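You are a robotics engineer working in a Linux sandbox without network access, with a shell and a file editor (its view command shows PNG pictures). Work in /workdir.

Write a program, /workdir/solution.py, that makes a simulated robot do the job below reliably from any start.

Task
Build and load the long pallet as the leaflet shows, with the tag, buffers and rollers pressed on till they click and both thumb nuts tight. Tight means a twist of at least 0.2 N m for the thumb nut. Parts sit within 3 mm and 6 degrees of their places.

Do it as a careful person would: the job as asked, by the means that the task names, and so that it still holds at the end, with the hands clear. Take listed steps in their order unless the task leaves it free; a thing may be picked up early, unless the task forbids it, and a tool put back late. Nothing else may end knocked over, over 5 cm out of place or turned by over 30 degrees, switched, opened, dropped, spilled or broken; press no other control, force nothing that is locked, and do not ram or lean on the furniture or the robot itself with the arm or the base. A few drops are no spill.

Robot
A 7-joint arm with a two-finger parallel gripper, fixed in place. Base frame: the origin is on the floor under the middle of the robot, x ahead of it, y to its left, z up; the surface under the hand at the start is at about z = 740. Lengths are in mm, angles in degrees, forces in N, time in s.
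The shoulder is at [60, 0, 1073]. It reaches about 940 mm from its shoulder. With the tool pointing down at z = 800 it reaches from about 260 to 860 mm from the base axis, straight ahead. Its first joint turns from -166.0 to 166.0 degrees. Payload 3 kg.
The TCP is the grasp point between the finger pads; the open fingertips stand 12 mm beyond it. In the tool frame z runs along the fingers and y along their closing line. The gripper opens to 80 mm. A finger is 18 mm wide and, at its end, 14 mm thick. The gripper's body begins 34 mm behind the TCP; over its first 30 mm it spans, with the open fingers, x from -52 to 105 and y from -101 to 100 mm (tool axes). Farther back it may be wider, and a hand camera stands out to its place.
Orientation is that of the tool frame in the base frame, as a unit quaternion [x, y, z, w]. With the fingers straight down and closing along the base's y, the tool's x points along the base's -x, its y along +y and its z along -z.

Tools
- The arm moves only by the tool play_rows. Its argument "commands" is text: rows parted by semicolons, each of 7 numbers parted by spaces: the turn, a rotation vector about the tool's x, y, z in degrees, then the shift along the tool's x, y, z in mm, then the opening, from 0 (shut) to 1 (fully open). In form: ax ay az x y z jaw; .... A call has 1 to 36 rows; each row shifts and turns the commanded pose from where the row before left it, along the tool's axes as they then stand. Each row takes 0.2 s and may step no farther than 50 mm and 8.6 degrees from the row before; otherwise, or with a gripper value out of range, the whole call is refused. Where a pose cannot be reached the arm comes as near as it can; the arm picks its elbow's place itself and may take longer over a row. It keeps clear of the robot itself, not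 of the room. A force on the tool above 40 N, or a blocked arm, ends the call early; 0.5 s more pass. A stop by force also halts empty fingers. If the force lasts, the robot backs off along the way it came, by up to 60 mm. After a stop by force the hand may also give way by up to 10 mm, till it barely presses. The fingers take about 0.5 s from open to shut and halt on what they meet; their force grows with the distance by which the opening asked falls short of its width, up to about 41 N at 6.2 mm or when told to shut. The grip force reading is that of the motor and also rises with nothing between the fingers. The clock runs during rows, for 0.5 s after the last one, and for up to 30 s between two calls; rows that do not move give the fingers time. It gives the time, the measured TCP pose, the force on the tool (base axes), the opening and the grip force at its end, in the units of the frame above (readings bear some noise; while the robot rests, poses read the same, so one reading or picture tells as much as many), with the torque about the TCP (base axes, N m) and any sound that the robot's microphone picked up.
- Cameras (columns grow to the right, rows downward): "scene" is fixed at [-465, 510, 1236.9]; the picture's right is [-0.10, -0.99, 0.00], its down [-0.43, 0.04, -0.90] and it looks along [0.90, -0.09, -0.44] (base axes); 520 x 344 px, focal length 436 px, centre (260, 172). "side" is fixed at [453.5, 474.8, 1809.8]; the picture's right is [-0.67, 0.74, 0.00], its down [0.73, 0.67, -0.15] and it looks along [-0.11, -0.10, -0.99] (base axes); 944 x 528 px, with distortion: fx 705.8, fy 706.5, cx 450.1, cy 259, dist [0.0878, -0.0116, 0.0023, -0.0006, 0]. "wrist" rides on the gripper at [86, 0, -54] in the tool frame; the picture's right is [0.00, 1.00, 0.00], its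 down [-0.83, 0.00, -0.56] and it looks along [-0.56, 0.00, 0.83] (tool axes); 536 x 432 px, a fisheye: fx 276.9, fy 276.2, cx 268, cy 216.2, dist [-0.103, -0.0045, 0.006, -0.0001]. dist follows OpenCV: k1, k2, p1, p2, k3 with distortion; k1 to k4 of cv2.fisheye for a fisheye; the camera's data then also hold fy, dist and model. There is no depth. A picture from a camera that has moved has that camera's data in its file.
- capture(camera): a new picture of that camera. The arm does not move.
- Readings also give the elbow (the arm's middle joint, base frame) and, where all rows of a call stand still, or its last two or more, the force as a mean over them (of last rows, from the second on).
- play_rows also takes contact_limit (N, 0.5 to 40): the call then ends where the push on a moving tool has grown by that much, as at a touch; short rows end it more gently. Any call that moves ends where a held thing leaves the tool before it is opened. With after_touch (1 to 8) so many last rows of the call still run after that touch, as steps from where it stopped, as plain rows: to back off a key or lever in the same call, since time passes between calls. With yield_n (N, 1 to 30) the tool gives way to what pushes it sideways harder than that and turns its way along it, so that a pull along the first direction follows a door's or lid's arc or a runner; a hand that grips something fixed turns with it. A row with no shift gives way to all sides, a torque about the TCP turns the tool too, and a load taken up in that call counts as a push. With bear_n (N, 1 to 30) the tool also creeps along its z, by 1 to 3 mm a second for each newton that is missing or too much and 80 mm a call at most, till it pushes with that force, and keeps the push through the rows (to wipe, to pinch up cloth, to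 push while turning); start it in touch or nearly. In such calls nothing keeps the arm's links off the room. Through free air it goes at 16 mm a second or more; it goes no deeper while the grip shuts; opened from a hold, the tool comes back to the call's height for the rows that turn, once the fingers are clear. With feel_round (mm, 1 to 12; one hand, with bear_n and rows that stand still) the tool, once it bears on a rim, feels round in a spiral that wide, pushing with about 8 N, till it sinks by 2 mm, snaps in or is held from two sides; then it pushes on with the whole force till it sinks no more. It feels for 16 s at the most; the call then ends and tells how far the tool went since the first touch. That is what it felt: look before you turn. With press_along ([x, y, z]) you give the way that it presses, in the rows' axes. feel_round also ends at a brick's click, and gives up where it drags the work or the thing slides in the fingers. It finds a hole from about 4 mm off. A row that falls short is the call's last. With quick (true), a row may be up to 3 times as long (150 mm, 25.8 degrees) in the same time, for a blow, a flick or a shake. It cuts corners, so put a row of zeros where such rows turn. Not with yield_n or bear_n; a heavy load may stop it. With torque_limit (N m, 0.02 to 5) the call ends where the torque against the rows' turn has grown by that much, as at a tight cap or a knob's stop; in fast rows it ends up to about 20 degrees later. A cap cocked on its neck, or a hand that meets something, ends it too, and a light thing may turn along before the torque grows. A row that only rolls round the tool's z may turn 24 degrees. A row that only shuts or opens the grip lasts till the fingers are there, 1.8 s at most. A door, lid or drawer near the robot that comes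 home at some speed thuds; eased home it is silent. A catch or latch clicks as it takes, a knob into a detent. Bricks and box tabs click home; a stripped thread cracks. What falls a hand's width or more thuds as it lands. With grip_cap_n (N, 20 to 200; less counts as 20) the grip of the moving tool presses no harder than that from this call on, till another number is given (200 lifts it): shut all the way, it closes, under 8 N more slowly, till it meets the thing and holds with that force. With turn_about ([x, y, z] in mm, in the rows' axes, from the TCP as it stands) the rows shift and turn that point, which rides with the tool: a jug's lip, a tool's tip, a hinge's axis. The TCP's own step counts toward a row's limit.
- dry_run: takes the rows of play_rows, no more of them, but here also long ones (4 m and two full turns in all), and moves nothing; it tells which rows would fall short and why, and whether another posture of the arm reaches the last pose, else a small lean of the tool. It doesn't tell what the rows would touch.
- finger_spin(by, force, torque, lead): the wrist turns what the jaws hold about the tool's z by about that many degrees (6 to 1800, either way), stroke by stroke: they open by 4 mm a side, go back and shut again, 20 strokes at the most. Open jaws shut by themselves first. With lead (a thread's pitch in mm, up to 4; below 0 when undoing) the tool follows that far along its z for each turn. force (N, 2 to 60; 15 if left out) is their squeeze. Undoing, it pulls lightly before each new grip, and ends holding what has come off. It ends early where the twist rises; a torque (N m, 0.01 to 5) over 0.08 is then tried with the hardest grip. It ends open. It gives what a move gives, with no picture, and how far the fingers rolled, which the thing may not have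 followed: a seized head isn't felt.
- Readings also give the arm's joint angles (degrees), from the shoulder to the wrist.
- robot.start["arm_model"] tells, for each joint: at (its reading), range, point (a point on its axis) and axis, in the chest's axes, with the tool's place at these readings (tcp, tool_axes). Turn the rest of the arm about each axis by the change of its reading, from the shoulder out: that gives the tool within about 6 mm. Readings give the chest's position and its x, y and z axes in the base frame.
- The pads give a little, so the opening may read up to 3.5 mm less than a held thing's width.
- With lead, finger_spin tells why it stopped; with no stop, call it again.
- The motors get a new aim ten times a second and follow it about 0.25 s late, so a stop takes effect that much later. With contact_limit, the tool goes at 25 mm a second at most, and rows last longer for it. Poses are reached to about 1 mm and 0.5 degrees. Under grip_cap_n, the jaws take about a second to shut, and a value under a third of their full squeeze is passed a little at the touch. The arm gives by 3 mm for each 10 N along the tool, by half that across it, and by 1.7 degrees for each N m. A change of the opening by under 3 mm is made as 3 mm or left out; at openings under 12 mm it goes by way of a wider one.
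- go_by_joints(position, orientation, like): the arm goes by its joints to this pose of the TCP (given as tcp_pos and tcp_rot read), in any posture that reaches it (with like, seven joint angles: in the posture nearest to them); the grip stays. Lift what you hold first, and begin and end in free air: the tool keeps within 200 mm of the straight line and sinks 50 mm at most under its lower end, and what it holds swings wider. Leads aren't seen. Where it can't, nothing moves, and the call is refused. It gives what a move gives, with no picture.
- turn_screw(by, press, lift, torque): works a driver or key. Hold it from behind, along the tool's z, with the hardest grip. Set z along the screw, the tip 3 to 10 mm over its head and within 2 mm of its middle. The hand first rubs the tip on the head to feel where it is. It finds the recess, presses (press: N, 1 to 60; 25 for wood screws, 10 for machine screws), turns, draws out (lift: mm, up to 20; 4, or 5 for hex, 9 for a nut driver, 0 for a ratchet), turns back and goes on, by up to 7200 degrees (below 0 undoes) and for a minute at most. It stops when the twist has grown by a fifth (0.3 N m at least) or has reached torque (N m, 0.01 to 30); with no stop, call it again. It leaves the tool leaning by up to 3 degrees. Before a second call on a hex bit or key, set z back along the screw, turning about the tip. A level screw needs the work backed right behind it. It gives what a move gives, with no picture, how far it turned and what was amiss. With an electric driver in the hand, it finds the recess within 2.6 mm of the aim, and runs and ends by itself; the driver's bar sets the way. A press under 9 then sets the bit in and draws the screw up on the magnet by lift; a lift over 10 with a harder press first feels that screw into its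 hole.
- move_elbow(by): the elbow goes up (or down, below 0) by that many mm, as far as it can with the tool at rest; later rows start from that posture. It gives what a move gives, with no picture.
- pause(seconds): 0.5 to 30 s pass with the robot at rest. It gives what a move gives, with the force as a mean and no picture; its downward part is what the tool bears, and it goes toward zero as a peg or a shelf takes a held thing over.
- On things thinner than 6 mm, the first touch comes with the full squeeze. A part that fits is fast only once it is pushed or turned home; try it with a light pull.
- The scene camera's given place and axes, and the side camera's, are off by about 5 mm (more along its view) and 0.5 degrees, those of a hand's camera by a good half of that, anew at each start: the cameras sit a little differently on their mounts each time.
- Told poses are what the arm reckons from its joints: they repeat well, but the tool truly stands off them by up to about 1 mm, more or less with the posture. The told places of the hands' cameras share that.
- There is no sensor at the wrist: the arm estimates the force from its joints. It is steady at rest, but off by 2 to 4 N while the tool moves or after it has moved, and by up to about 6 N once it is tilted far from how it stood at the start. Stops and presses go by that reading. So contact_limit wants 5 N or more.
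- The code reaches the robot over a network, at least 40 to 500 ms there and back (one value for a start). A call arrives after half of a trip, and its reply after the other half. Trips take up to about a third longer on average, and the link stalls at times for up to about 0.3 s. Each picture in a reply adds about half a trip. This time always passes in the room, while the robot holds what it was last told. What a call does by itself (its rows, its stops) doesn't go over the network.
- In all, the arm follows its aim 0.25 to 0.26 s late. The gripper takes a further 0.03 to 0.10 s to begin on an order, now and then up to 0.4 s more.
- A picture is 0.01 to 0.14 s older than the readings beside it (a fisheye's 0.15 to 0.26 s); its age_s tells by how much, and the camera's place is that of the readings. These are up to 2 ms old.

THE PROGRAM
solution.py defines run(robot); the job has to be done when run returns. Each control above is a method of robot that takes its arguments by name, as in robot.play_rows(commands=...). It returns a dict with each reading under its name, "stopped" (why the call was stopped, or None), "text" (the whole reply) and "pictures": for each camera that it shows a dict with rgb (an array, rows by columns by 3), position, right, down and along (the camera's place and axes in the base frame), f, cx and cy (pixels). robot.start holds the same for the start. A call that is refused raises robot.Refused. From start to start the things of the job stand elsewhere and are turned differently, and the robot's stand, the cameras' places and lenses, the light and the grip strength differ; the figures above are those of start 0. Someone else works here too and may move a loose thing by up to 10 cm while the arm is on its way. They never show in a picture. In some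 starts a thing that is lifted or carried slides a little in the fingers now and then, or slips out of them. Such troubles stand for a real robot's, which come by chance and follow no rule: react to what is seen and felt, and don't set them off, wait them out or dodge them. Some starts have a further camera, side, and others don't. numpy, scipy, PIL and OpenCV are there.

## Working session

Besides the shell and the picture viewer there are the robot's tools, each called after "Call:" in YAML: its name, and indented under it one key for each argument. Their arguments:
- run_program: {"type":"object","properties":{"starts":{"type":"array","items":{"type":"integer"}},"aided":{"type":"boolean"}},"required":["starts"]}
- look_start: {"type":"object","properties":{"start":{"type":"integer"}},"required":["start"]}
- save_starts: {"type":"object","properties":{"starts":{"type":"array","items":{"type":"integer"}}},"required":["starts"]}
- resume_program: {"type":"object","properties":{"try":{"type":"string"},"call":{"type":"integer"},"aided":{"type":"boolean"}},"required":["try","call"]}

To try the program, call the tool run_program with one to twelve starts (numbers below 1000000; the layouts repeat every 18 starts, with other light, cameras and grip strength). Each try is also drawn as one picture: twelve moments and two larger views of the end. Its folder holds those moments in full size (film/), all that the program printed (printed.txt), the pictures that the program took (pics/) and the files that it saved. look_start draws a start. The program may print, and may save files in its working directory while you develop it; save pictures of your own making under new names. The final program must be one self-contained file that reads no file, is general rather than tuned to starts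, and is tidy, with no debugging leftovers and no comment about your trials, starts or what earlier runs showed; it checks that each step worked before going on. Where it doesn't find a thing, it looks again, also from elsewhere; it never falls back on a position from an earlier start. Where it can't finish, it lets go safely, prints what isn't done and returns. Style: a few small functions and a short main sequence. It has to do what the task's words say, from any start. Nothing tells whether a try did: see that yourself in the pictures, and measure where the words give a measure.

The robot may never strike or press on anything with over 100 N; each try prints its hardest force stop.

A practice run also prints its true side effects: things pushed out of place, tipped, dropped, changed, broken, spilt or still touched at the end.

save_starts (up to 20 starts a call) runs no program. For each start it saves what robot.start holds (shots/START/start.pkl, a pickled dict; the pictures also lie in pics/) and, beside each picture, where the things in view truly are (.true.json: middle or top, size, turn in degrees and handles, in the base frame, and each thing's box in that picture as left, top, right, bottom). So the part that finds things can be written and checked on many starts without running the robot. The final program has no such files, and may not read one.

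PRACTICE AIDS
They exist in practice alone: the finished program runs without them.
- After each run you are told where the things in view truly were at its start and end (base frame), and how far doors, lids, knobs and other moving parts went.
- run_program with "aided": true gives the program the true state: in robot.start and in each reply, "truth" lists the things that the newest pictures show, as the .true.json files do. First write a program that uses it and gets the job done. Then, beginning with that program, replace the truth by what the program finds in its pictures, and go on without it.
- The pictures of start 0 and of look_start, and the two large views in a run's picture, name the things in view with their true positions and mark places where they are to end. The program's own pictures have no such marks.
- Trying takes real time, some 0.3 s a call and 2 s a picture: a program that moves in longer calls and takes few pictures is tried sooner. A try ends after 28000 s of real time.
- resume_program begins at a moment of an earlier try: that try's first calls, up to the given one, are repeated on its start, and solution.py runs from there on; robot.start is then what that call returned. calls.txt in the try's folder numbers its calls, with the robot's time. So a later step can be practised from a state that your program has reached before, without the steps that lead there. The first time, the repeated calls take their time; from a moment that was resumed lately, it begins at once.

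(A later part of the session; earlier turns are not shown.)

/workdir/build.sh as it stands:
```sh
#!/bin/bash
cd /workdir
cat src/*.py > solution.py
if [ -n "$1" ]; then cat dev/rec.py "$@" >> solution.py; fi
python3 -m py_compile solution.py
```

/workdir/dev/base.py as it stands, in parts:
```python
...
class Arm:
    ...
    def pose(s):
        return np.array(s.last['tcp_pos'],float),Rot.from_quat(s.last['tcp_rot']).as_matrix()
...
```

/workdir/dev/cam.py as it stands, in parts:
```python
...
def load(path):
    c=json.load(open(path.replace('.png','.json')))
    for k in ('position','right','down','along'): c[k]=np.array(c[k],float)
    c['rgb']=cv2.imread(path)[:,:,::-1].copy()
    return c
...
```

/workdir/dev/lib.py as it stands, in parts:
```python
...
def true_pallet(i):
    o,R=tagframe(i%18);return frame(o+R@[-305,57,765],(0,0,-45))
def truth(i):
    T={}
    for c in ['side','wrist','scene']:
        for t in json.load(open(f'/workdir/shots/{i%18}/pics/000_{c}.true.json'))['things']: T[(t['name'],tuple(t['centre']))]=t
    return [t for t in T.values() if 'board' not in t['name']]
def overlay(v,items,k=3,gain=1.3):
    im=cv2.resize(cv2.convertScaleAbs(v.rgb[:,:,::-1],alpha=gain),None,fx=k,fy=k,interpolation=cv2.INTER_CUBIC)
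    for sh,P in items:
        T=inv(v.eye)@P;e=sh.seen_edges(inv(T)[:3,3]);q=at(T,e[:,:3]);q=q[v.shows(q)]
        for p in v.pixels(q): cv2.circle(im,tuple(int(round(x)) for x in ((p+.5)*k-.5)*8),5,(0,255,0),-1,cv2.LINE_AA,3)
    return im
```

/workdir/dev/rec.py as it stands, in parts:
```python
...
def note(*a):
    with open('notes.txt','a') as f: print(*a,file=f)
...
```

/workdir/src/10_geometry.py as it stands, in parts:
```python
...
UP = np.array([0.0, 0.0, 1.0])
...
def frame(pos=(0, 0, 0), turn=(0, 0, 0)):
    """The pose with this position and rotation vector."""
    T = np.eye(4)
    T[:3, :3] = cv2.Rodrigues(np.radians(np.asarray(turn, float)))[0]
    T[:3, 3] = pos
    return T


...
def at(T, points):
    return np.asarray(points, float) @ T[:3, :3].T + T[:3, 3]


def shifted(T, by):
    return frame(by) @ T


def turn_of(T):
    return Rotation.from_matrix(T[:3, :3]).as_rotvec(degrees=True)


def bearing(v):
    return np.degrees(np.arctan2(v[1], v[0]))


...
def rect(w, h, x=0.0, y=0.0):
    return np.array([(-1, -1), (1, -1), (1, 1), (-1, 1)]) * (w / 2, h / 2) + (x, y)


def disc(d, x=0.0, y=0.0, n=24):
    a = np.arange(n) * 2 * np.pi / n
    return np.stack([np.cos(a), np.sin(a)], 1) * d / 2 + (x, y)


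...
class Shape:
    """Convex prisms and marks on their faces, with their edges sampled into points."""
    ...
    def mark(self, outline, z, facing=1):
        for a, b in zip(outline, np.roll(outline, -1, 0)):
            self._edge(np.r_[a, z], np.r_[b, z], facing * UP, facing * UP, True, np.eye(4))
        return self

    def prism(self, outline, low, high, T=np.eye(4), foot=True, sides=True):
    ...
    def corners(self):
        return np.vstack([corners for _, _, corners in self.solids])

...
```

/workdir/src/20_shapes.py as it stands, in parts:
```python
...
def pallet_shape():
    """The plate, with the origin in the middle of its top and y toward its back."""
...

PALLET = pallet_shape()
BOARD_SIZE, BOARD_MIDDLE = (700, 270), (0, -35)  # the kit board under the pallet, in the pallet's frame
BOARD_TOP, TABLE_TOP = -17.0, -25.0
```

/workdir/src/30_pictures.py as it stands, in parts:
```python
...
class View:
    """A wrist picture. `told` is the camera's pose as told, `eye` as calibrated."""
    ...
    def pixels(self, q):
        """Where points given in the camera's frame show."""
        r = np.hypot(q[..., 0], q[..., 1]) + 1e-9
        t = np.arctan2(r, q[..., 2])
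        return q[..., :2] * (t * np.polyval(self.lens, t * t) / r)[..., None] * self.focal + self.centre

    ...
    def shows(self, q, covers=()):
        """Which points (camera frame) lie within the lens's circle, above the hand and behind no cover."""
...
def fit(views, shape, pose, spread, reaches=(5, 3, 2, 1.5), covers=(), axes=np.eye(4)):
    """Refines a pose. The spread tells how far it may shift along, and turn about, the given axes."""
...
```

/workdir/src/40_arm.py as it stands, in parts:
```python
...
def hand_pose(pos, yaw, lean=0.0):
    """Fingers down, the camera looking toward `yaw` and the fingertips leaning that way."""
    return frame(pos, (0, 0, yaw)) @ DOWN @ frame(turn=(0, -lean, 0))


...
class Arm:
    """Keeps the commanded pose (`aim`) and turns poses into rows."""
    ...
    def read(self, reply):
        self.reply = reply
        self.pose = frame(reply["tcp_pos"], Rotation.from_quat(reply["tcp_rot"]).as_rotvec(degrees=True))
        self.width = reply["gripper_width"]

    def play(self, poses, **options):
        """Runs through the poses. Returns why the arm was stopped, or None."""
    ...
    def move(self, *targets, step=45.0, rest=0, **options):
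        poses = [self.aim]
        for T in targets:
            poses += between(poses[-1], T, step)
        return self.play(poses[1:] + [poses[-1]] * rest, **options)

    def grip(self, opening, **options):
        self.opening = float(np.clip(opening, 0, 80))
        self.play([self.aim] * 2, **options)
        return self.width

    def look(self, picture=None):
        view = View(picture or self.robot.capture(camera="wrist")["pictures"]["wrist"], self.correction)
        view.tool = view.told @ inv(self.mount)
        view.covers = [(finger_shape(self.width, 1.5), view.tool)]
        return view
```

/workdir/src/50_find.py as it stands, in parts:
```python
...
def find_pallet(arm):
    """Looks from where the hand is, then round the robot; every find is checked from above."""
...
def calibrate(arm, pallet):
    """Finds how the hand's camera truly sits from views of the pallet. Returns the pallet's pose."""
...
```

```bash
cd /workdir && cat src/40_arm.py src/50_find.py dev/lib.py; cat dev/exp5.py
```

```text
# ---------------------------------------------------------------- the arm

SHOULDER = np.array([60.0, 0.0, 1073.0])
DOWN = frame(turn=(0, 180, 0))  # fingers down, the hand's camera looking toward +x
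YAW_RANGE = (-110, 200)  # of the hand, against the arm's bearing


def hand_pose(pos, yaw, lean=0.0):
    """Fingers down, the camera looking toward `yaw` and the fingertips leaning that way."""
    return frame(pos, (0, 0, yaw)) @ DOWN @ frame(turn=(0, -lean, 0))


def slack(T):
    """How much farther the arm could stretch at this tool pose."""
    way = SHOULDER - at(T, (0, 0, -207))
    along = way @ T[:3, 2]
    return 719 - np.hypot(along, np.sqrt(way @ way - along ** 2) - 88)


def split_turn(T):
    """The tool's yaw against the arm's bearing, as the last joint takes it, and its lean after that yaw."""
    _, _, z, w = Rotation.from_matrix((T @ DOWN)[:3, :3]).as_quat()
    yaw = 2 * np.degrees(np.arctan2(z, w))
    middle = np.mean(YAW_RANGE)
    relative = (yaw - bearing(T[:3, 3] - SHOULDER) - middle + 180) % 360 - 180 + middle
    return relative, turn_of(spin(-yaw) @ T @ DOWN)


def in_reach(T, spare=6.0):
    return slack(T) > spare and YAW_RANGE[0] < split_turn(T)[0] < YAW_RANGE[1] and \
        norm(at(T, (0, 0, -207))[:2] - SHOULDER[:2]) > 260


def between(A, B, step=45.0):
    """Poses from A to B, each one row from the last, that keep the last joint within its range."""
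    (yaw_a, lean_a), (yaw_b, lean_b) = split_turn(A), split_turn(B)
    yaw_a, yaw_b = yaw_a + bearing(A[:3, 3] - SHOULDER), yaw_b + bearing(B[:3, 3] - SHOULDER)
    turn = abs(yaw_b - yaw_a) + norm(lean_b - lean_a)
    count = max(1, int(np.ceil(max(norm(B[:3, 3] - A[:3, 3]) / step, turn / 8.2))))
    return [frame(A[:3, 3] + f * (B - A)[:3, 3], (0, 0, yaw_a + f * (yaw_b - yaw_a)))
            @ frame(turn=lean_a + f * (lean_b - lean_a)) @ DOWN for f in np.arange(1, count + 1) / count]


class Arm:
    """Keeps the commanded pose (`aim`) and turns poses into rows."""

    def __init__(self, robot):
        self.robot = robot
        self.read(robot.start)
        self.aim = self.pose
        self.opening = self.width
        self.correction = np.eye(4)
        self.mount = inv(self.pose) @ View(robot.start["pictures"]["wrist"]).told

    def read(self, reply):
        self.reply = reply
        self.pose = frame(reply["tcp_pos"], Rotation.from_quat(reply["tcp_rot"]).as_rotvec(degrees=True))
        self.width = reply["gripper_width"]

    def play(self, poses, **options):
        """Runs through the poses. Returns why the arm was stopped, or None."""
        for first in range(0, len(poses), 36):
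            rows = []
            for T in poses[first:first + 36]:
                step = inv(self.aim) @ T
                rows.append(" ".join(f"{v:.4f}" for v in (*turn_of(step), *step[:3, 3], self.opening / 80)))
                self.aim = T
            self.read(self.robot.play_rows(commands="; ".join(rows), **options))
            if self.reply["stopped"] or "bear_n" in options or norm((self.aim - self.pose)[:3, 3]) > 15:
                self.aim = self.pose
                return self.reply["stopped"]
        return None

    def move(self, *targets, step=45.0, rest=0, **options):
        poses = [self.aim]
        for T in targets:
            poses += between(poses[-1], T, step)
        return self.play(poses[1:] + [poses[-1]] * rest, **options)

    def grip(self, opening, **options):
        self.opening = float(np.clip(opening, 0, 80))
        self.play([self.aim] * 2, **options)
        return self.width

    def look(self, picture=None):
        view = View(picture or self.robot.capture(camera="wrist")["pictures"]["wrist"], self.correction)
        view.tool = view.told @ inv(self.mount)
        view.covers = [(finger_shape(self.width, 1.5), view.tool)]
        return view


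# ---------------------------------------------------------------- finding the pallet

def warmth(rgb):
    """High on the beige board, low on the blue table."""
    return (rgb[..., 0] - rgb[..., 2]) / (rgb.sum(-1) + 30)


def pallet_guesses(view, table_z, cell=6.0):
    """Poses at which a grey plate lies on a beige board that lies on a blue table, best first."""
    middle = view.eye[:3, 3] + view.eye[:3, 2] * (table_z - view.eye[2, 3]) / view.eye[2, 2]
    span = np.arange(-100, 100) * cell
    points = grid(middle[0] + span, middle[1] + span, [table_z + 15])[:, :, 0]
    rgb, shown = view.onto(points)
    shown = shown.astype(np.float32)
    warm = warmth(rgb) * shown
    layers = np.dstack([shown, warm, warm ** 2])
    guesses = []
    for yaw in range(0, 360, 4):
        local = at(spin(-yaw), grid(span[30:-29], span[30:-29], [0])[:, :, 0])[..., :2]
        plate = (np.abs(local) - (130, 66)).max(-1)
        board = (np.abs(local - BOARD_MIDDLE) - np.divide(BOARD_SIZE, 2)).max(-1)
        means, scatter = [], 1e-4
        for zone, least in ((plate < 0, 0.7), ((0 < plate) & (plate < 50) & (board < 0), 0.4),
                            ((0 < board) & (board < 30), 0.3)):
            sums = cv2.filter2D(layers, -1, (zone / zone.sum()).astype(np.float32), borderType=cv2.BORDER_CONSTANT)
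            share = np.where(sums[..., 0] > least, sums[..., 0], np.nan)
            means.append(sums[..., 1] / share)
            scatter = scatter + np.abs(sums[..., 2] / share - means[-1] ** 2)
        score = np.nan_to_num(np.minimum(means[1] - means[0], means[0] - means[2]) / np.sqrt(scatter))
        best = np.unravel_index(score.argmax(), score.shape)
        guesses.append((score[best], frame((*points[best][:2], table_z - TABLE_TOP), (0, 0, yaw))))
    return [pose for score, pose in sorted(guesses, key=lambda g: -g[0])[:4] if score > 0]


def spot_pallet(view, table_z):
    fits = [fit([view], PALLET, pose, (15, 15, 8, 0.3, 0.3, 4), (9, 7, 5, 3, 2, 1.5))
            for pose in pallet_guesses(view, table_z)]
    return max(fits, key=lambda f: f[1], default=(None, 0.0))


def nearest_in_reach(T):
    """The pose itself, or one moved toward the robot till the arm reaches it."""
    inward = (SHOULDER - T[:3, 3]) * (1, 1, 0)
    while slack(T) < 12:
        T = shifted(T, 5 * inward / norm(inward))
    return T


def over(pallet, pos, yaw=0.0, lean=0.0, roll=0.0):
    """A hand pose given in the pallet's frame; at yaw 0 the camera looks toward the pallet's back."""
    pose = hand_pose(at(pallet, pos), bearing(pallet[:3, 1]) + yaw, lean) @ frame(turn=(roll, 0, 0))
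    return nearest_in_reach(pose)


def find_pallet(arm):
    """Looks from where the hand is, then round the robot; every find is checked from above."""
    table_z = 740.0
    scene = arm.robot.start["pictures"]["scene"]
    watched = scene["position"] + scene["along"] * (table_z - scene["position"][2]) / scene["along"][2]
    for turn in (None, 0, 35, -35, 70, -70):
        if turn is not None:
            yaw = bearing(watched - SHOULDER) + turn
            arm.move(hand_pose(at(frame(SHOULDER * (1, 1, 0), (0, 0, yaw)), (480, 0, 1070)), yaw), rest=1)
        pallet, quality = spot_pallet(arm.look(), table_z)
        if quality < 0.3:
            continue
        yaw = bearing(pallet[:3, 3] - SHOULDER)
        arm.move(nearest_in_reach(hand_pose(at(frame(pallet[:3, 3], (0, 0, yaw)), (-50, 0, 210)), yaw)), rest=1)
        view = arm.look()
        pallet, quality = max((fit([view], PALLET, pallet @ spin(a), (10, 10, 8, 0.3, 0.3, 3), (9, 7, 5, 3, 2, 1.5))
                               for a in (0, 180)), key=lambda f: f[1])
        if quality > 0.45:
            return pallet
    raise Trouble("the pallet was not found")


def calibrate(arm, pallet):
    """Finds how the hand's camera truly sits from views of the pallet. Returns the pallet's pose."""
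    views, mounts = [], []
    for pos, *angles in (((0, -5, 85), -80), ((-35, -10, 90), -10, 0, 22), ((0, -10, 80), 0, 20),
                         ((35, -10, 90), 10, 0, -22), ((0, -5, 85), 90), ((0, -60, 85), 160)):
        arm.move(over(pallet, pos, *angles), rest=2)
        views.append(arm.look())
        mounts.append(inv(arm.pose) @ views[-1].told)
    arm.mount = frame(np.mean(mounts, 0)[:3, 3], np.mean([turn_of(m) for m in mounts], 0))
    x, quality = adjust(views, PALLET,
                        lambda y: [inv(v.told @ frame(y[6:9], y[9:])) @ pallet @ frame(y[:3], y[3:6]) for v in views],
                        (8, 8, 8, 1, 1, 1, 4, 4, 5, 0.5, 0.5, 0.5), (14, 11, 8, 6, 4, 3, 2, 1.5, 1.5))
    if quality < 0.45:
        raise Trouble("the hand's camera could not be calibrated")
    arm.correction = frame(x[6:9], x[9:])
    return pallet @ frame(x[:3], x[3:6])

import glob,pickle,json,sys,time
exec(compile(''.join(open(f).read() for f in sorted(glob.glob('/workdir/src/*.py'))),'sol','exec'))
from cam import tagframe
np.set_printoptions(suppress=True,linewidth=200,precision=2)
def true_pallet(i):
    o,R=tagframe(i%18);return frame(o+R@[-305,57,765],(0,0,-45))
def truth(i):
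    T={}
    for c in ['side','wrist','scene']:
        for t in json.load(open(f'/workdir/shots/{i%18}/pics/000_{c}.true.json'))['things']: T[(t['name'],tuple(t['centre']))]=t
    return [t for t in T.values() if 'board' not in t['name']]
def overlay(v,items,k=3,gain=1.3):
    im=cv2.resize(cv2.convertScaleAbs(v.rgb[:,:,::-1],alpha=gain),None,fx=k,fy=k,interpolation=cv2.INTER_CUBIC)
    for sh,P in items:
        T=inv(v.eye)@P;e=sh.seen_edges(inv(T)[:3,3]);q=at(T,e[:,:3]);q=q[v.shows(q)]
        for p in v.pixels(q): cv2.circle(im,tuple(int(round(x)) for x in ((p+.5)*k-.5)*8),5,(0,255,0),-1,cv2.LINE_AA,3)
    return im
@recorded
def run(robot):
    arm=Arm(robot)
    pallet=find_pallet(arm)
    pallet=calibrate(arm,pallet)
    note(pallet[:3,3],turn_of(pallet),arm.correction[:3,3],turn_of(arm.correction))
    for x in (390,250,90,-100,-290):
        arm.move(over(pallet,(x,-65,150)),rest=1);arm.look()
```

View /workdir/start0/pics/000_scene.png

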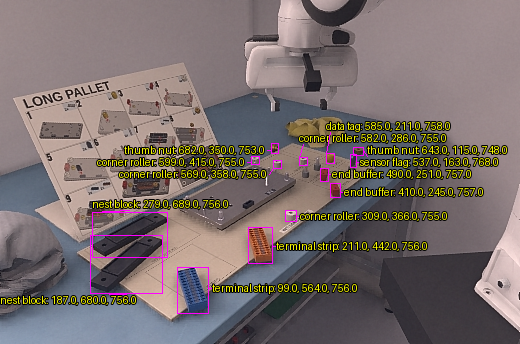

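View /workdir/start0/pics/000_side.png

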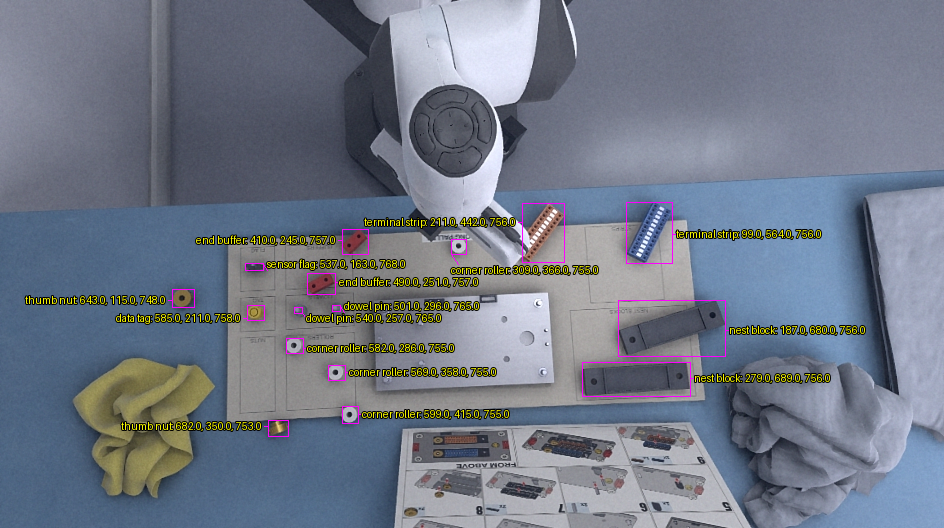

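```bash
cd /workdir && cat dev/cam.py && ls runs runs/007_start0 runs/007_start0/pics && cat runs/007_start0/notes.txt && python3 -c "
import json
print(json.dumps(json.load(open('shots/0/pics/000_side.true.json')))[:2500])"
```

```text
import numpy as np, cv2, json, pickle
def load(path):
    c=json.load(open(path.replace('.png','.json')))
    for k in ('position','right','down','along'): c[k]=np.array(c[k],float)
    c['rgb']=cv2.imread(path)[:,:,::-1].copy()
    return c
def Rc(c):
    M=np.array([c['right'],c['down'],c['along']]).T
    u,_,vt=np.linalg.svd(M); return u@vt
def project(c,P):
    P=np.asarray(P,float); q=(P-c['position'])@Rc(c)
    m=c.get('model'); fy=c.get('fy',c['f'])
    if m=='fisheye':
        r=np.hypot(q[...,0],q[...,1])+1e-12; th=np.arctan2(r,q[...,2]); k=c['dist']
        td=th*(1+k[0]*th**2+k[1]*th**4+k[2]*th**6+k[3]*th**8)
        x=q[...,0]/r*td;y=q[...,1]/r*td
    else:
        x=q[...,0]/q[...,2];y=q[...,1]/q[...,2]
        if m=='radial':
            k1,k2,p1,p2,k3=c['dist'];r2=x*x+y*y;g=1+k1*r2+k2*r2**2+k3*r2**3
            x,y=x*g+2*p1*x*y+p2*(r2+2*x*x),y*g+p1*(r2+2*y*y)+2*p2*x*y
    return np.stack([c['f']*x+c['cx'],fy*y+c['cy']],-1)
def ray(c,px):
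    px=np.asarray(px,float).reshape(-1,2);fy=c.get('fy',c['f'])
    x=(px[:,0]-c['cx'])/c['f'];y=(px[:,1]-c['cy'])/fy;m=c.get('model')
    if m=='fisheye':
        td=np.hypot(x,y)+1e-12;th=td.copy();k=c['dist']
        for _ in range(20):
            th=th-(th*(1+k[0]*th**2+k[1]*th**4+k[2]*th**6+k[3]*th**8)-td)/(1+3*k[0]*th**2+5*k[1]*th**4+7*k[2]*th**6+9*k[3]*th**8)
        d=np.stack([x/td*np.sin(th),y/td*np.sin(th),np.cos(th)],-1)
    else:
        if m=='radial':
            u=cv2.undistortPoints(np.stack([x,y],-1)[:,None],np.eye(3),np.array(c['dist'],float))[:,0];x,y=u[:,0],u[:,1]
        d=np.stack([x,y,np.ones_like(x)],-1);d/=np.linalg.norm(d,axis=1)[:,None]
    return d@Rc(c).T
def onplane(c,px,z):
    d=ray(c,px);return c['position']+d*((z-c['position'][2])/d[:,2])[:,None]
def triang(obs):
    A=np.zeros((3,3));b=np.zeros(3)
    for o,d in obs:
        M=np.eye(3)-np.outer(d,d);A+=M;b+=M@o
    return np.linalg.solve(A,b)
def tagframe(i):
    for t in json.load(open(f'/workdir/shots/{i}/pics/000_side.true.json'))['things']+json.load(open(f'/workdir/shots/{i}/pics/000_scene.true.json'))['things']:
        if t['name']=='data tag': o=np.array(t['centre'][:2]+[0.])
    s=np.sqrt(.5);R=np.array([[s,s,0],[-s,s,0],[0,0,1]])
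    return o,R
runs:
002_start8
003_start8
004_start8
005_start0
006_start0
007_start0
007_start10
007_start13
007_start14
007_start16
007_start4
007_start5
007_start9

runs/007_start0:
calls.txt
film
film.png
log.pkl
notes.txt
pics
printed.txt
solution.py

runs/007_start0/pics:
000_scene.json
000_scene.png
000_side.json
000_side.png
000_wrist.json
000_wrist.png
001_wrist.json
001_wrist.png
004_wrist.json
004_wrist.png
006_wrist.json
006_wrist.png
009_wrist.json
009_wrist.png
011_wrist.json
011_wrist.png
014_wrist.json
014_wrist.png
016_wrist.json
016_wrist.png
019_wrist.json
019_wrist.png
022_wrist.json
022_wrist.png
024_wrist.json
024_wrist.png
027_wrist.json
027_wrist.png
029_wrist.json
029_wrist.png
032_wrist.json
032_wrist.png
 #1 capture
 #2 play_rows 8  t 5.0 [375.6, 423.5, 977.5] F [0.3, -0.4, -0.4] w 80.0 0.0  
 #3 capture
 #4 play_rows 13  t 9.2 [406.4, 459.0, 854.3] F [0.4, 0.1, -0.7] w 80.0 0.0  
 #5 capture
 #6 play_rows 14  t 13.6 [376.9, 480.0, 858.4] F [1.7, -0.3, -0.3] w 80.0 0.1  
 #7 capture
 #8 play_rows 7  t 16.6 [401.8, 455.8, 848.8] F [0.9, 0.6, 0.9] w 80.0 0.0  
 #9 capture
 #10 play_rows 7  t 19.6 [426.7, 430.7, 859.2] F [0.6, 0.5, -0.1] w 80.0 0.1  
 #11 capture
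 #12 play_rows 15  t 24.2 [405.9, 459.1, 853.5] F [0.6, 0.1, -0.7] w 80.0 0.1  
 #13 capture
 #14 play_rows 11  t 28.0 [366.4, 419.4, 853.3] F [0.9, 0.6, -0.1] w 80.0 0.1  
 #15 capture
[410.09 466.39 765.7 ] [ -0.22   0.07 -45.06] [0.26 1.33 4.72] [-0.02  0.34  0.2 ]
 #16 play_rows 21  t 34.1 [639.8, 145.5, 915.2] F [0.7, 0.2, -0.8] w 80.0 0.1  
 #17 capture
 #18 play_rows 5  t 36.6 [540.8, 244.5, 915.3] F [0.2, -0.3, -0.6] w 80.0 0.2  
 #19 capture
 #20 play_rows 5  t 39.4 [427.3, 357.3, 915.5] F [0.4, -0.7, -0.5] w 80.0 0.1  
 #21 capture
 #22 play_rows 6  t 42.1 [293.0, 491.5, 916.0] F [1.7, 0.4, 0.6] w 80.0 0.0  
 #23 capture
 #24 play_rows 6  t 44.9 [158.9, 625.7, 915.8] F [0.9, -0.1, 0.5] w 80.0 0.1  
 #25 capture
{"time_s": 0.0, "things": [{"name": "dowel pin", "centre": [501.0, 296.0, 765.0], "size": [8.0, 8.0, 34.0], "yaw": -45.0, "tilt": 0, "foot_top_z": [748.0, 782.0], "box": [332, 305, 340, 311]}, {"name": "nest block", "centre": [279.0, 689.0, 756.0], "size": [150.0, 38.0, 16.0], "yaw": -44.0, "tilt": 0, "foot_top_z": [748.0, 764.0], "box": [582, 362, 690, 396]}, {"name": "terminal strip", "centre": [211.0, 442.0, 756.0], "size": [88.0, 30.0, 16.0], "yaw": 5.0, "tilt": 0, "foot_top_z": [748.0, 764.0], "box": [522, 203, 564, 262]}, {"name": "dowel pin", "centre": [540.0, 257.0, 765.0], "size": [8.0, 8.0, 34.0], "yaw": -45.0, "tilt": 0, "foot_top_z": [748.0, 782.0], "box": [294, 307, 302, 313]}, {"name": "nest block", "centre": [187.0, 680.0, 756.0], "size": [150.0, 38.0, 16.0], "yaw": -30.0, "tilt": 0, "foot_top_z": [748.0, 764.0], "box": [618, 300, 725, 356]}, {"name": "terminal strip", "centre": [99.0, 564.0, 756.0], "size": [88.0, 30.0, 16.0], "yaw": 15.0, "tilt": 0, "foot_top_z": [748.0, 764.0], "box": [626, 202, 672, 263]}, {"name": "sensor flag", "centre":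 [537.0, 163.0, 768.0], "size": [19.0, 5.0, 40.0], "yaw": -45.0, "tilt": 0, "foot_top_z": [748.0, 787.0], "box": [245, 263, 263, 270]}, {"name": "corner roller", "centre": [309.0, 366.0, 755.0], "size": [22.0, 22.0, 14.0], "yaw": -7.0, "tilt": 0, "foot_top_z": [748.0, 762.0], "box": [451, 239, 466, 254]}, {"name": "corner roller", "centre": [569.0, 358.0, 755.0], "size": [22.0, 22.0, 14.0], "yaw": 57.0, "tilt": 0, "foot_top_z": [748.0, 762.0], "box": [328, 365, 345, 380]}, {"name": "corner roller", "centre": [582.0, 286.0, 755.0], "size": [22.0, 22.0, 14.0], "yaw": 52.0, "tilt": 0, "foot_top_z": [748.0, 762.0], "box": [286, 338, 303, 353]}, {"name": "corner roller", "centre": [599.0, 415.0, 755.0], "size": [22.0, 22.0, 14.0], "yaw": -26.0, "tilt": 0, "foot_top_z": [748.0, 762.0], "box": [342, 406, 358, 423]}, {"name": "end buffer", "centre": [410.0, 245.0, 757.0], "size": [16.0, 36.0, 18.0], "yaw": 87.0, "tilt": 0, "foot_top_z": [748.0, 766.0], "box": [342, 229, 368, 254]}, {"name": "thumb nut", "centre": [682.0, 350.0, 753.0], "size": [26.0, 26.0, 16.0], "yaw": 153.0, "tilt": 90, "foot_top_z": [737.0, 768.0], "box": [268, 420, 288, 436]}, {"name": "end buffer", "centre": [490.0, 251.0, 757.0], "size": [16.0, 36.0, 18.0], "yaw": 70.0, "tilt": 0, "foot_top_z": [748.0, 766.0], "box": [307, 273, 335, 294]}, {"name": "thumb nut", "centre": [643.0, 115.0, 748.0], "size": [26.0, 26.0, 16.0], "yaw": -28.0, "ti
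```

```bash
cd /workdir && sed -i 's/        self.opening = self.width/        self.opening = min(self.width, 80.0)/' src/40_arm.py && cat > /tmp/show_layouts.py <<'E'
import sys; sys.path.insert(0,'/workdir/dev')
from lib import *
for i in (1,8):
    P=true_pallet(i); print(i,P[:3,3])
    for t in truth(i):
        p=at(inv(P),t['centre']); print('  ',t['name'],p.round(0),(t['yaw']+45+180)%360-180,t['tilt'], round(float(np.hypot(t['centre'][0]-60,t['centre'][1]))))
for i in range(18):
    P=true_pallet(i); print(i,P[:3,3].round(),max(round(float(np.hypot(t['centre'][0]-60,t['centre'][1]))) for t in truth(i)),[ (t['name'][:9],t['tilt']) for t in truth(i) if t['tilt']], len(truth(i)))
E
python3 /tmp/show_layouts.py; ls runs/006_start0/pics | grep png | tr '\n' ' '
```

```text
1 [445.64 501.97 765.  ]
   dowel pin [185. -57.   0.] 0.0 0 580
   nest block [-250.   65.   -9.] 1.0 0 769
   terminal strip [-319. -174.   -9.] 63.0 10 606
   dowel pin [240. -57.   0.] 0.0 0 592
   nest block [-250.   -7.   -9.] -2.0 0 704
   terminal strip [-172. -193.  -13.] 19.0 9 504
   sensor flag [ 305. -125.    3.] 0.0 0 550
   corner roller [194.   6. -10.] 14.0 0 643
   corner roller [229.  84. -10.] 38.0 0 727
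   corner roller [  14. -145.  -10.] 179.0 0 488
   corner roller [240.   5. -10.] 0.0 0 652
   end buffer [ 222. -102.   -8.] 81.0 0 544
   thumb nut [285.  86.  -9.] -42.0 0 742
   end buffer [ 140. -120.   -8.] -174.0 0 511
   thumb nut [379. -51. -17.] 163.0 0 649
   data tag [305. -57.  -7.] 0.0 0 613
8 [409.64 536.97 765.  ]
   dowel pin [185. -56.   0.] 0.0 0 573
   nest block [-250.   65.   -9.] 1.0 0 791
   terminal strip [-334. -131.   -9.] -166.0 0 681
   dowel pin [241. -56.   0.] 0.0 0 581
   nest block [-250.   -7.   -9.] -2.0 0 729
   terminal strip [-179. -177.  -11.] -16.0 14 548
   sensor flag [ 305. -125.    3.] 0.0 0 531
   corner roller [  41. -144.  -10.] 66.0 0 491
   corner roller [  4.  96. -10.] -59.0 0 735
   corner roller [174.  58. -10.] -34.0 0 686
   corner roller [234.  77. -10.] -110.0 0 711
   end buffer [ 166. -131.   -8.] 36.0 0 498
   thumb nut [288.  93.  -9.] -155.0 0 736
   end buffer [ 240. -125.   -8.] 0.0 0 513
   thumb nut [ 349. -140.   -9.] 174.0 0 532
   data tag [305. -57.  -7.] 0.0 0 595
0 [410. 467. 765.] 723 [('thumb nut', 90)] 16
1 [446. 502. 765.] 769 [('terminal ', 10), ('terminal ', 9)] 16
2 [375. 573. 765.] 816 [('terminal ', 8)] 16
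3 [340. 537. 765.] 774 [] 16
4 [410. 608. 765.] 859 [('terminal ', 11), ('thumb nut', 90)] 15
5 [481. 537. 765.] 835 [('terminal ', 11)] 16
6 [375. 573. 765.] 818 [('thumb nut', 7)] 16
7 [269. 537. 765.] 764 [('terminal ', 9)] 16
8 [410. 537. 765.] 791 [('terminal ', 14)] 16
9 [517. 573. 765.] 859 [('terminal ', 8)] 16
10 [410. 608. 765.] 859 [] 16
11 [481. 467. 765.] 748 [('terminal ', 10)] 16
12 [481. 467. 765.] 748 [] 16
13 [481. 537. 765.] 826 [('terminal ', 10), ('thumb nut', 90)] 16
14 [481. 608. 765.] 880 [] 16
15 [517. 502. 765.] 795 [] 16
16 [340. 537. 765.] 777 [('terminal ', 8), ('thumb nut', 7)] 16
17 [481. 537. 765.] 813 [] 16
000_scene.png 000_side.png 000_wrist.png 006_wrist.png 011_wrist.png 016_wrist.png 021_wrist.png 026_wrist.png 031_wrist.png 036_wrist.png 041_wrist.png 046_wrist.png 051_wrist.png 056_wrist.png 061_wrist.png 066_wrist.png 071_wrist.png 076_wrist.png 081_wrist.png 086_wrist.png 091_wrist.png 096_wrist.png 101_wrist.png 105_wrist.png 110_wrist.png 115_wrist.png 
```

```bash
cd /workdir && python3 - <<'E'
import re
s=open('src/20_shapes.py').read()
s=s.replace('''PALLET = pallet_shape()
''','''def tag_shape():
    return Shape(1.5).prism(disc(20), 0, 19).mark(disc(13.4), 20).mark(disc(11.4), 20)


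def buffer_shape():
    return Shape().prism(rect(16, 36), 0, 18).mark(disc(5.5, 0, 10, 12), 18).mark(disc(5.5, 0, -10, 12), 18)


def roller_shape():
    return Shape(1.5).prism(disc(22), 0, 14).mark(disc(8, n=16), 14)


def flag_shape():
    arc = [(9.5 * np.cos(a), 30 + 9.5 * np.sin(a)) for a in np.linspace(0, np.pi, 13)]
    return Shape(1.5).prism(np.array([(-9.5, 0), (9.5, 0), *arc]), -2.5, 2.5, frame(turn=(90, 0, 0)))


def dowel_shape():
    return Shape(1.5).prism(disc(8, n=16), 0, 34)


def block_shape():
    s = Shape(3).prism(rect(150, 38), 0, 12).mark(disc(8.6, 62, 0, 16), 12).mark(disc(8.6, -62, 0, 16), 12)
    for i in (-1, 1):
        s.prism(rect(95, 2.8, 0, 17.1 * i), 12, 16, foot=False, sides=False)
        s.prism(rect(2.8, 31.4, 46.1 * i), 12, 16, sides=False)
    return s


def nut_shape():
    return Shape(1.5).prism(disc(16), 0, 6).prism(disc(26), 6, 16).mark(disc(8.4, n=16), 16).mark(disc(8.4, n=16), 0, -1)


def strip_shape():
    s = Shape().prism(rect(88, 30), 0, 16)
    for x in (np.arange(12) - 5.5) * 7.2:
        s.mark(disc(3.9, x, 9.5, 6), 16).mark(disc(3.9, x, -9.5, 6), 16)
    return s


PALLET = pallet_shape()
''')
open('src/20_shapes.py','w').write(s)
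E
cat > /tmp/chk.py <<'E'
import sys; sys.path.insert(0,'/workdir/dev')
from lib import *
from cam import load
D=frame((.26,1.33,4.72),(-.02,.34,.2))
fs=sorted(glob.glob('/workdir/runs/006_start0/pics/*wrist.png'))[1:]
V=[View(load(f),D) for f in fs]
S={'data tag':tag_shape(),'end buffer':buffer_shape(),'corner roller':roller_shape(),'sensor flag':flag_shape(),'dowel pin':dowel_shape(),'nest block':block_shape(),'thumb nut':nut_shape(),'terminal strip':strip_shape()}
tiles=[];done=set()
for t in truth(0):
    if t['name'] in done or t['tilt']: continue
    done.add(t['name'])
    P=frame((*t['centre'][:2],t['foot_top_z'][0]+.7),(0,0,t['yaw']))
    c=[(norm(v.eye[:3,3]-P[:3,3]),k) for k,v in enumerate(V) if v.shows(at(inv(v.eye)@P,S[t['name']].corners())).all()]
    v=V[min(c)[1]]
    Q,q=fit([V[k] for _,k in sorted(c)[:3]],S[t['name']],P,(3,3,2,.01,.01,3))
    print(t['name'],round(min(c)[0]),(Q-P)[:3,3],round(q,2))
    im=overlay(v,[(S[t['name']],Q)],k=4)
    px=v.pixels(at(inv(v.eye)@Q,S[t['name']].corners()))*4
    m=(px.max(0)+px.min(0))/2;r=int((px.max(0)-px.min(0)).max()/2+30)
    tiles.append(cv2.resize(cv2.getRectSubPix(im,(2*r,2*r),tuple(m)),(400,400),interpolation=cv2.INTER_AREA))
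cv2.imwrite('/workdir/tmp/a.png',np.vstack([np.hstack(tiles[:4]),np.hstack(tiles[4:8])]))
E
python3 /tmp/chk.py
```

```text
dowel pin 124 [-0.34 -1.01 -0.72] 0.4
nest block 153 [ 0.78  0.57 -0.21] 0.65Traceback (most recent call last):
  File "/tmp/chk.py", line 14, in <module>
    v=V[min(c)[1]]
        ~~~^^^
ValueError: min() iterable argument is empty
```

View /workdir/tmp/a.png

```text
The path /workdir/tmp/a.png does not exist. Please provide a valid path.
```

```bash
cd /workdir && sed -i 's/fs=sorted(glob.glob(.\/workdir\/runs\/006_start0\/pics\/\*wrist.png.))\[1:\]/fs=sorted(glob.glob("\/workdir\/runs\/00[56]_start0\/pics\/*wrist.png"))[1:]/; s/\.all()\]/.mean()>.9]/; s/    v=V\[min(c)\[1\]\]/    if not c: done.discard(t["name"]); continue\n    v=V[min(c)[1]]/' /tmp/chk.py && python3 /tmp/chk.py
```

```text
dowel pin 124 [-0.37 -0.58  1.13] 0.3
nest block 153 [ 0.78  0.57 -0.21] 0.65
terminal strip 125 [ 0.39  0.07 -0.82] 0.56
sensor flag 113 [ 0.37 -0.72 -0.7 ] 0.51
corner roller 118 [-0.14 -0.95  0.12] 0.82
end buffer 121 [ 0.02 -0.6  -0.18] 0.77
thumb nut 115 [-0.51 -0.97  0.17] 0.79
data tag 116 [ 0.8  -0.15 -0.15] 0.51
```

View /workdir/tmp/a.png

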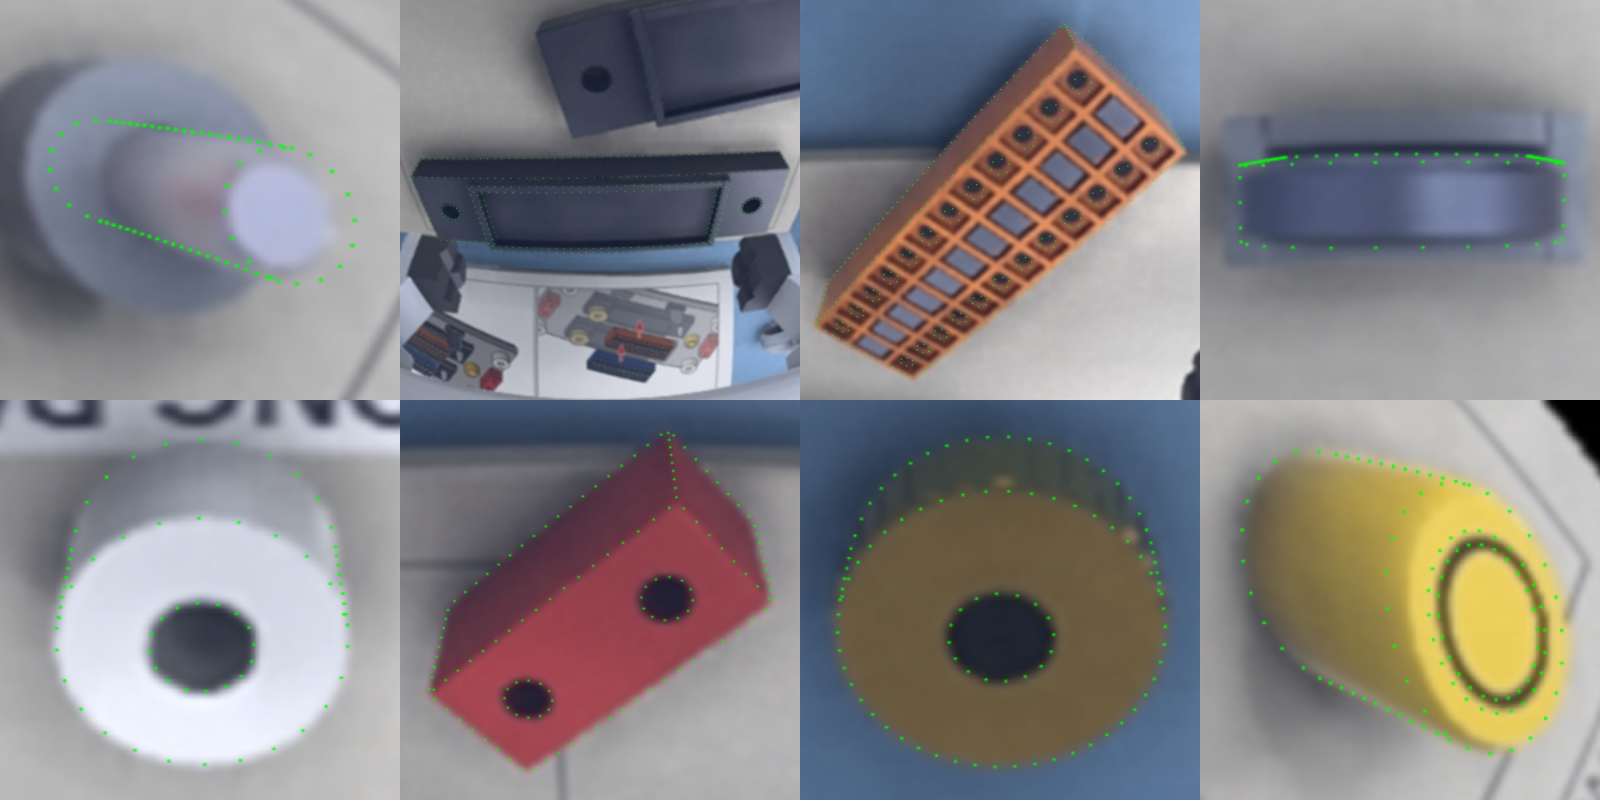

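```bash
cd /workdir && cat > dev/exp6.py <<'E'
def P(x,y,z,yaw): return frame((x,y,z+.7),(0,0,yaw))
def rel(T,A): 
    D=inv(A)@T; return D[:3,3].round(2),turn_of(D).round(1)
def take(arm,pallet,shape,pose,yaw,height,size,cap=200):
    G=hand_pose(at(pose,(0,0,height)),yaw)
    arm.opening=min(80,size+16)
    top=arm.aim.copy();top[2,3]=pallet[2,3]+85
    over_=G.copy();over_[2,3]=pallet[2,3]+85
    arm.move(top,over_,shifted(G,30*UP),rest=1)
    v=arm.look()
    new,q=fit([v],shape,pose,(4,4,.3,.01,.01,3))
    note('seen',rel(new,pose),round(q,2))
    G=hand_pose(at(new,(0,0,height)),yaw+turn_of(inv(pose)@new)[2]*(shape.__dict__.get('flat',0)))
    arm.move(G,step=15,rest=1)
    arm.grip(0,grip_cap_n=cap)
    held=inv(arm.pose)@new
    held[1,3]=0
    up=arm.aim.copy();up[2,3]=pallet[2,3]+85
    arm.move(shifted(arm.aim,25*UP),step=10)
    arm.move(up,rest=1)
    v=arm.look()
    h,q=fit([v],shape,v.tool@held,(2,.5,1,.5,3,.5),axes=v.tool,reaches=(4,3,2,1.5))
    note('held',rel(inv(v.tool)@h,np.eye(4))[0],held[:3,3],turn_of(inv(v.tool)@h@inv(held)),round(q,2))
    return inv(v.tool)@h
def hover(arm,pallet,shape,held,pos,yaw):
    G=hand_pose((0,0,0),yaw); G[:3,3]=at(pallet,pos)-G[:3,:3]@held[:3,3]
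    up=G.copy();up[2,3]=pallet[2,3]+85
    arm.move(up,G,rest=2)
    v=arm.look()
    h,q=fit([v],shape,v.tool@held,(1,.5,.5,.5,2,.5),axes=v.tool,reaches=(3,2,1.5),covers=[(PALLET,pallet)])
    p,q2=fit([v],PALLET,pallet,(1,1,.5,.1,.1,.3),reaches=(3,2,1.5),covers=[(shape,h)])
    note('hover part in pallet',rel(h,p),'pallet',rel(p,pallet),round(q,2),round(q2,2),'tool',rel(v.tool,arm.pose))
    miss=at(p,pos)-h[:3,3]; miss[2]=0
    arm.move(shifted(arm.aim,miss),rest=1)
    return inv(v.tool)@h
def depth(arm,pallet,held,what):
    note(what,'part at',rel(arm.pose@held,pallet)[0],arm.reply['text'][-330:] if 0 else '')
def down(arm,mm,**o): return arm.move(shifted(arm.aim,-mm*UP),step=4,**o)
def leave(arm,pallet,size):
    arm.look()
    arm.grip(size+8)
    arm.move(shifted(arm.aim,35*UP),step=20,rest=1);arm.look()
@recorded
def run(robot):
    arm=Arm(robot)
    pallet=calibrate(arm,find_pallet(arm))
    Y=bearing(pallet[:3,1])
    s=tag_shape();held=take(arm,pallet,s,P(585,211,748,0),Y-90,23,20)
    held=hover(arm,pallet,s,held,(-94,0,5),Y-90)
    down(arm,16,contact_limit=6);depth(arm,pallet,held,'touch')
    for n in (6,12,20,28):
        arm.play([arm.aim]*5,bear_n=n);depth(arm,pallet,held,'bear %d'%n)
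    note(arm.reply['text'])
    leave(arm,pallet,20)
    s=buffer_shape();s.flat=1;held=take(arm,pallet,s,P(490,251,748,70),70,17,36)
    held=hover(arm,pallet,s,held,(-122,0,17),Y-90)
    down(arm,18,contact_limit=6);depth(arm,pallet,held,'touch')
    for n in (6,12,20,28):
        arm.play([arm.aim]*5,bear_n=n);depth(arm,pallet,held,'bear %d'%n)
    leave(arm,pallet,36)
    s=roller_shape();held=take(arm,pallet,s,P(309,366,748,0),Y,15,22)
    held=hover(arm,pallet,s,held,(114,-50,22),Y)
    down(arm,22,contact_limit=6);depth(arm,pallet,held,'touch')
    arm.play([arm.aim]*3,bear_n=25,feel_round=3);depth(arm,pallet,held,'feel');note(arm.reply['text'])
    leave(arm,pallet,22)
    s=flag_shape();s.flat=1;held=take(arm,pallet,s,P(537,163,748,-45),-45,33,5)
    held=hover(arm,pallet,s,held,(-40,-60,13),Y-90)
    down(arm,22,contact_limit=6);depth(arm,pallet,held,'touch')
    arm.play([arm.aim]*3,bear_n=10,feel_round=3);depth(arm,pallet,held,'feel');note(arm.reply['text'])
    leave(arm,pallet,5)
    s=dowel_shape();held=take(arm,pallet,s,P(501,296,748,0),Y-90,33,8)
    held=hover(arm,pallet,s,held,(-62,29,5),Y)
    down(arm,18,contact_limit=6);depth(arm,pallet,held,'touch')
    arm.play([arm.aim]*3,bear_n=10,feel_round=3);depth(arm,pallet,held,'feel');note(arm.reply['text'])
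    leave(arm,pallet,8)
    s=block_shape();s.flat=1;held=take(arm,pallet,s,P(187,680,748,-30),-30,15,38)
    held=hover(arm,pallet,s,held,(0,29,30),Y-90)
    down(arm,32,contact_limit=6);depth(arm,pallet,held,'touch')
    arm.play([arm.aim]*3,bear_n=10,feel_round=3);depth(arm,pallet,held,'feel');note(arm.reply['text'])
    leave(arm,pallet,38)
    s=nut_shape();held=take(arm,pallet,s,P(643,115,740,0),Y,19,26)
    held=hover(arm,pallet,s,held,(62,29,29),Y)
    down(arm,18,contact_limit=6);depth(arm,pallet,held,'touch')
    arm.play([arm.aim]*3,bear_n=10,feel_round=3);depth(arm,pallet,held,'feel');note(arm.reply['text'])
    arm.look()
    for k in range(2):
        arm.read(robot.finger_spin(by=1200,force=15,torque=0.3,lead=1.25));arm.aim=arm.pose;note(arm.reply['text']);depth(arm,pallet,held,'spin')
        arm.look()
    arm.opening=arm.width
    leave(arm,pallet,26)
E
./build.sh dev/exp6.py
```

```text
(no output)
```

Call:
run_program:
  starts: [0]

```text
start 0: the program ran to its end; ended at 265 s after 138 calls; force stops 3, the hardest at 40 N; side effects: none; picture: runs/008_start0/film.png
truly, at the start (base frame, mm): dowel pin middle [501.0, 296.0, 765.0], turned -45.0 degrees; nest block middle [279.0, 689.0, 756.0], turned -44.0 degrees; terminal strip middle [211.0, 442.0, 756.0], turned 5.0 degrees; dowel pin middle [540.0, 257.0, 765.0], turned -45.0 degrees; nest block middle [187.0, 680.0, 756.0], turned -30.0 degrees; terminal strip middle [99.0, 564.0, 756.0], turned 15.0 degrees; sensor flag middle [537.0, 163.0, 768.0], turned -45.0 degrees; corner roller middle [309.0, 366.0, 755.0], turned -7.0 degrees; corner roller middle [569.0, 358.0, 755.0], turned 57.0 degrees; corner roller middle [582.0, 286.0, 755.0], turned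 52.0 degrees; corner roller middle [599.0, 415.0, 755.0], turned -26.0 degrees; end buffer middle [410.0, 245.0, 757.0], turned 87.0 degrees; thumb nut middle [682.0, 350.0, 753.0], turned 153.0 degrees; end buffer middle [490.0, 251.0, 757.0], turned 70.0 degrees; thumb nut middle [643.0, 115.0, 748.0], turned -28.0 degrees; data tag middle [585.0, 211.0, 758.0], turned -45.0 degrees
truly, at the end (base frame, mm): dowel pin middle [386.0, 531.0, 773.0], turned 61.0 degrees; nest block middle [279.0, 690.0, 756.0], turned -44.0 degrees; terminal strip middle [211.0, 442.0, 756.0], turned 5.0 degrees; dowel pin middle [540.0, 257.0, 765.0], turned -45.0 degrees; nest block middle [430.0, 487.0, 774.0], turned -45.0 degrees; terminal strip middle [99.0, 564.0, 756.0], turned 15.0 degrees; sensor flag middle [339.0, 452.0, 785.0], turned -45.0 degrees; corner roller middle [455.0, 351.0, 775.0], turned -7.0 degrees; corner roller middle [569.0, 359.0, 755.0], turned 57.0 degrees; corner roller middle [582.0, 287.0, 755.0], turned 52.0 degrees; corner roller middle [599.0, 415.0, 755.0], turned -26.0 degrees; end buffer middle [410.0, 245.0, 757.0], turned 87.0 degrees; thumb nut middle [682.0, 350.0, 753.0], turned 153.0 degrees; end buffer middle [324.0, 553.0, 776.0], turned -45.0 degrees; thumb nut middle [713.0, -29.0, 748.0], turned 29.0 degrees; data tag middle [345.0, 533.0, 770.0], turned -26.0 degrees
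```

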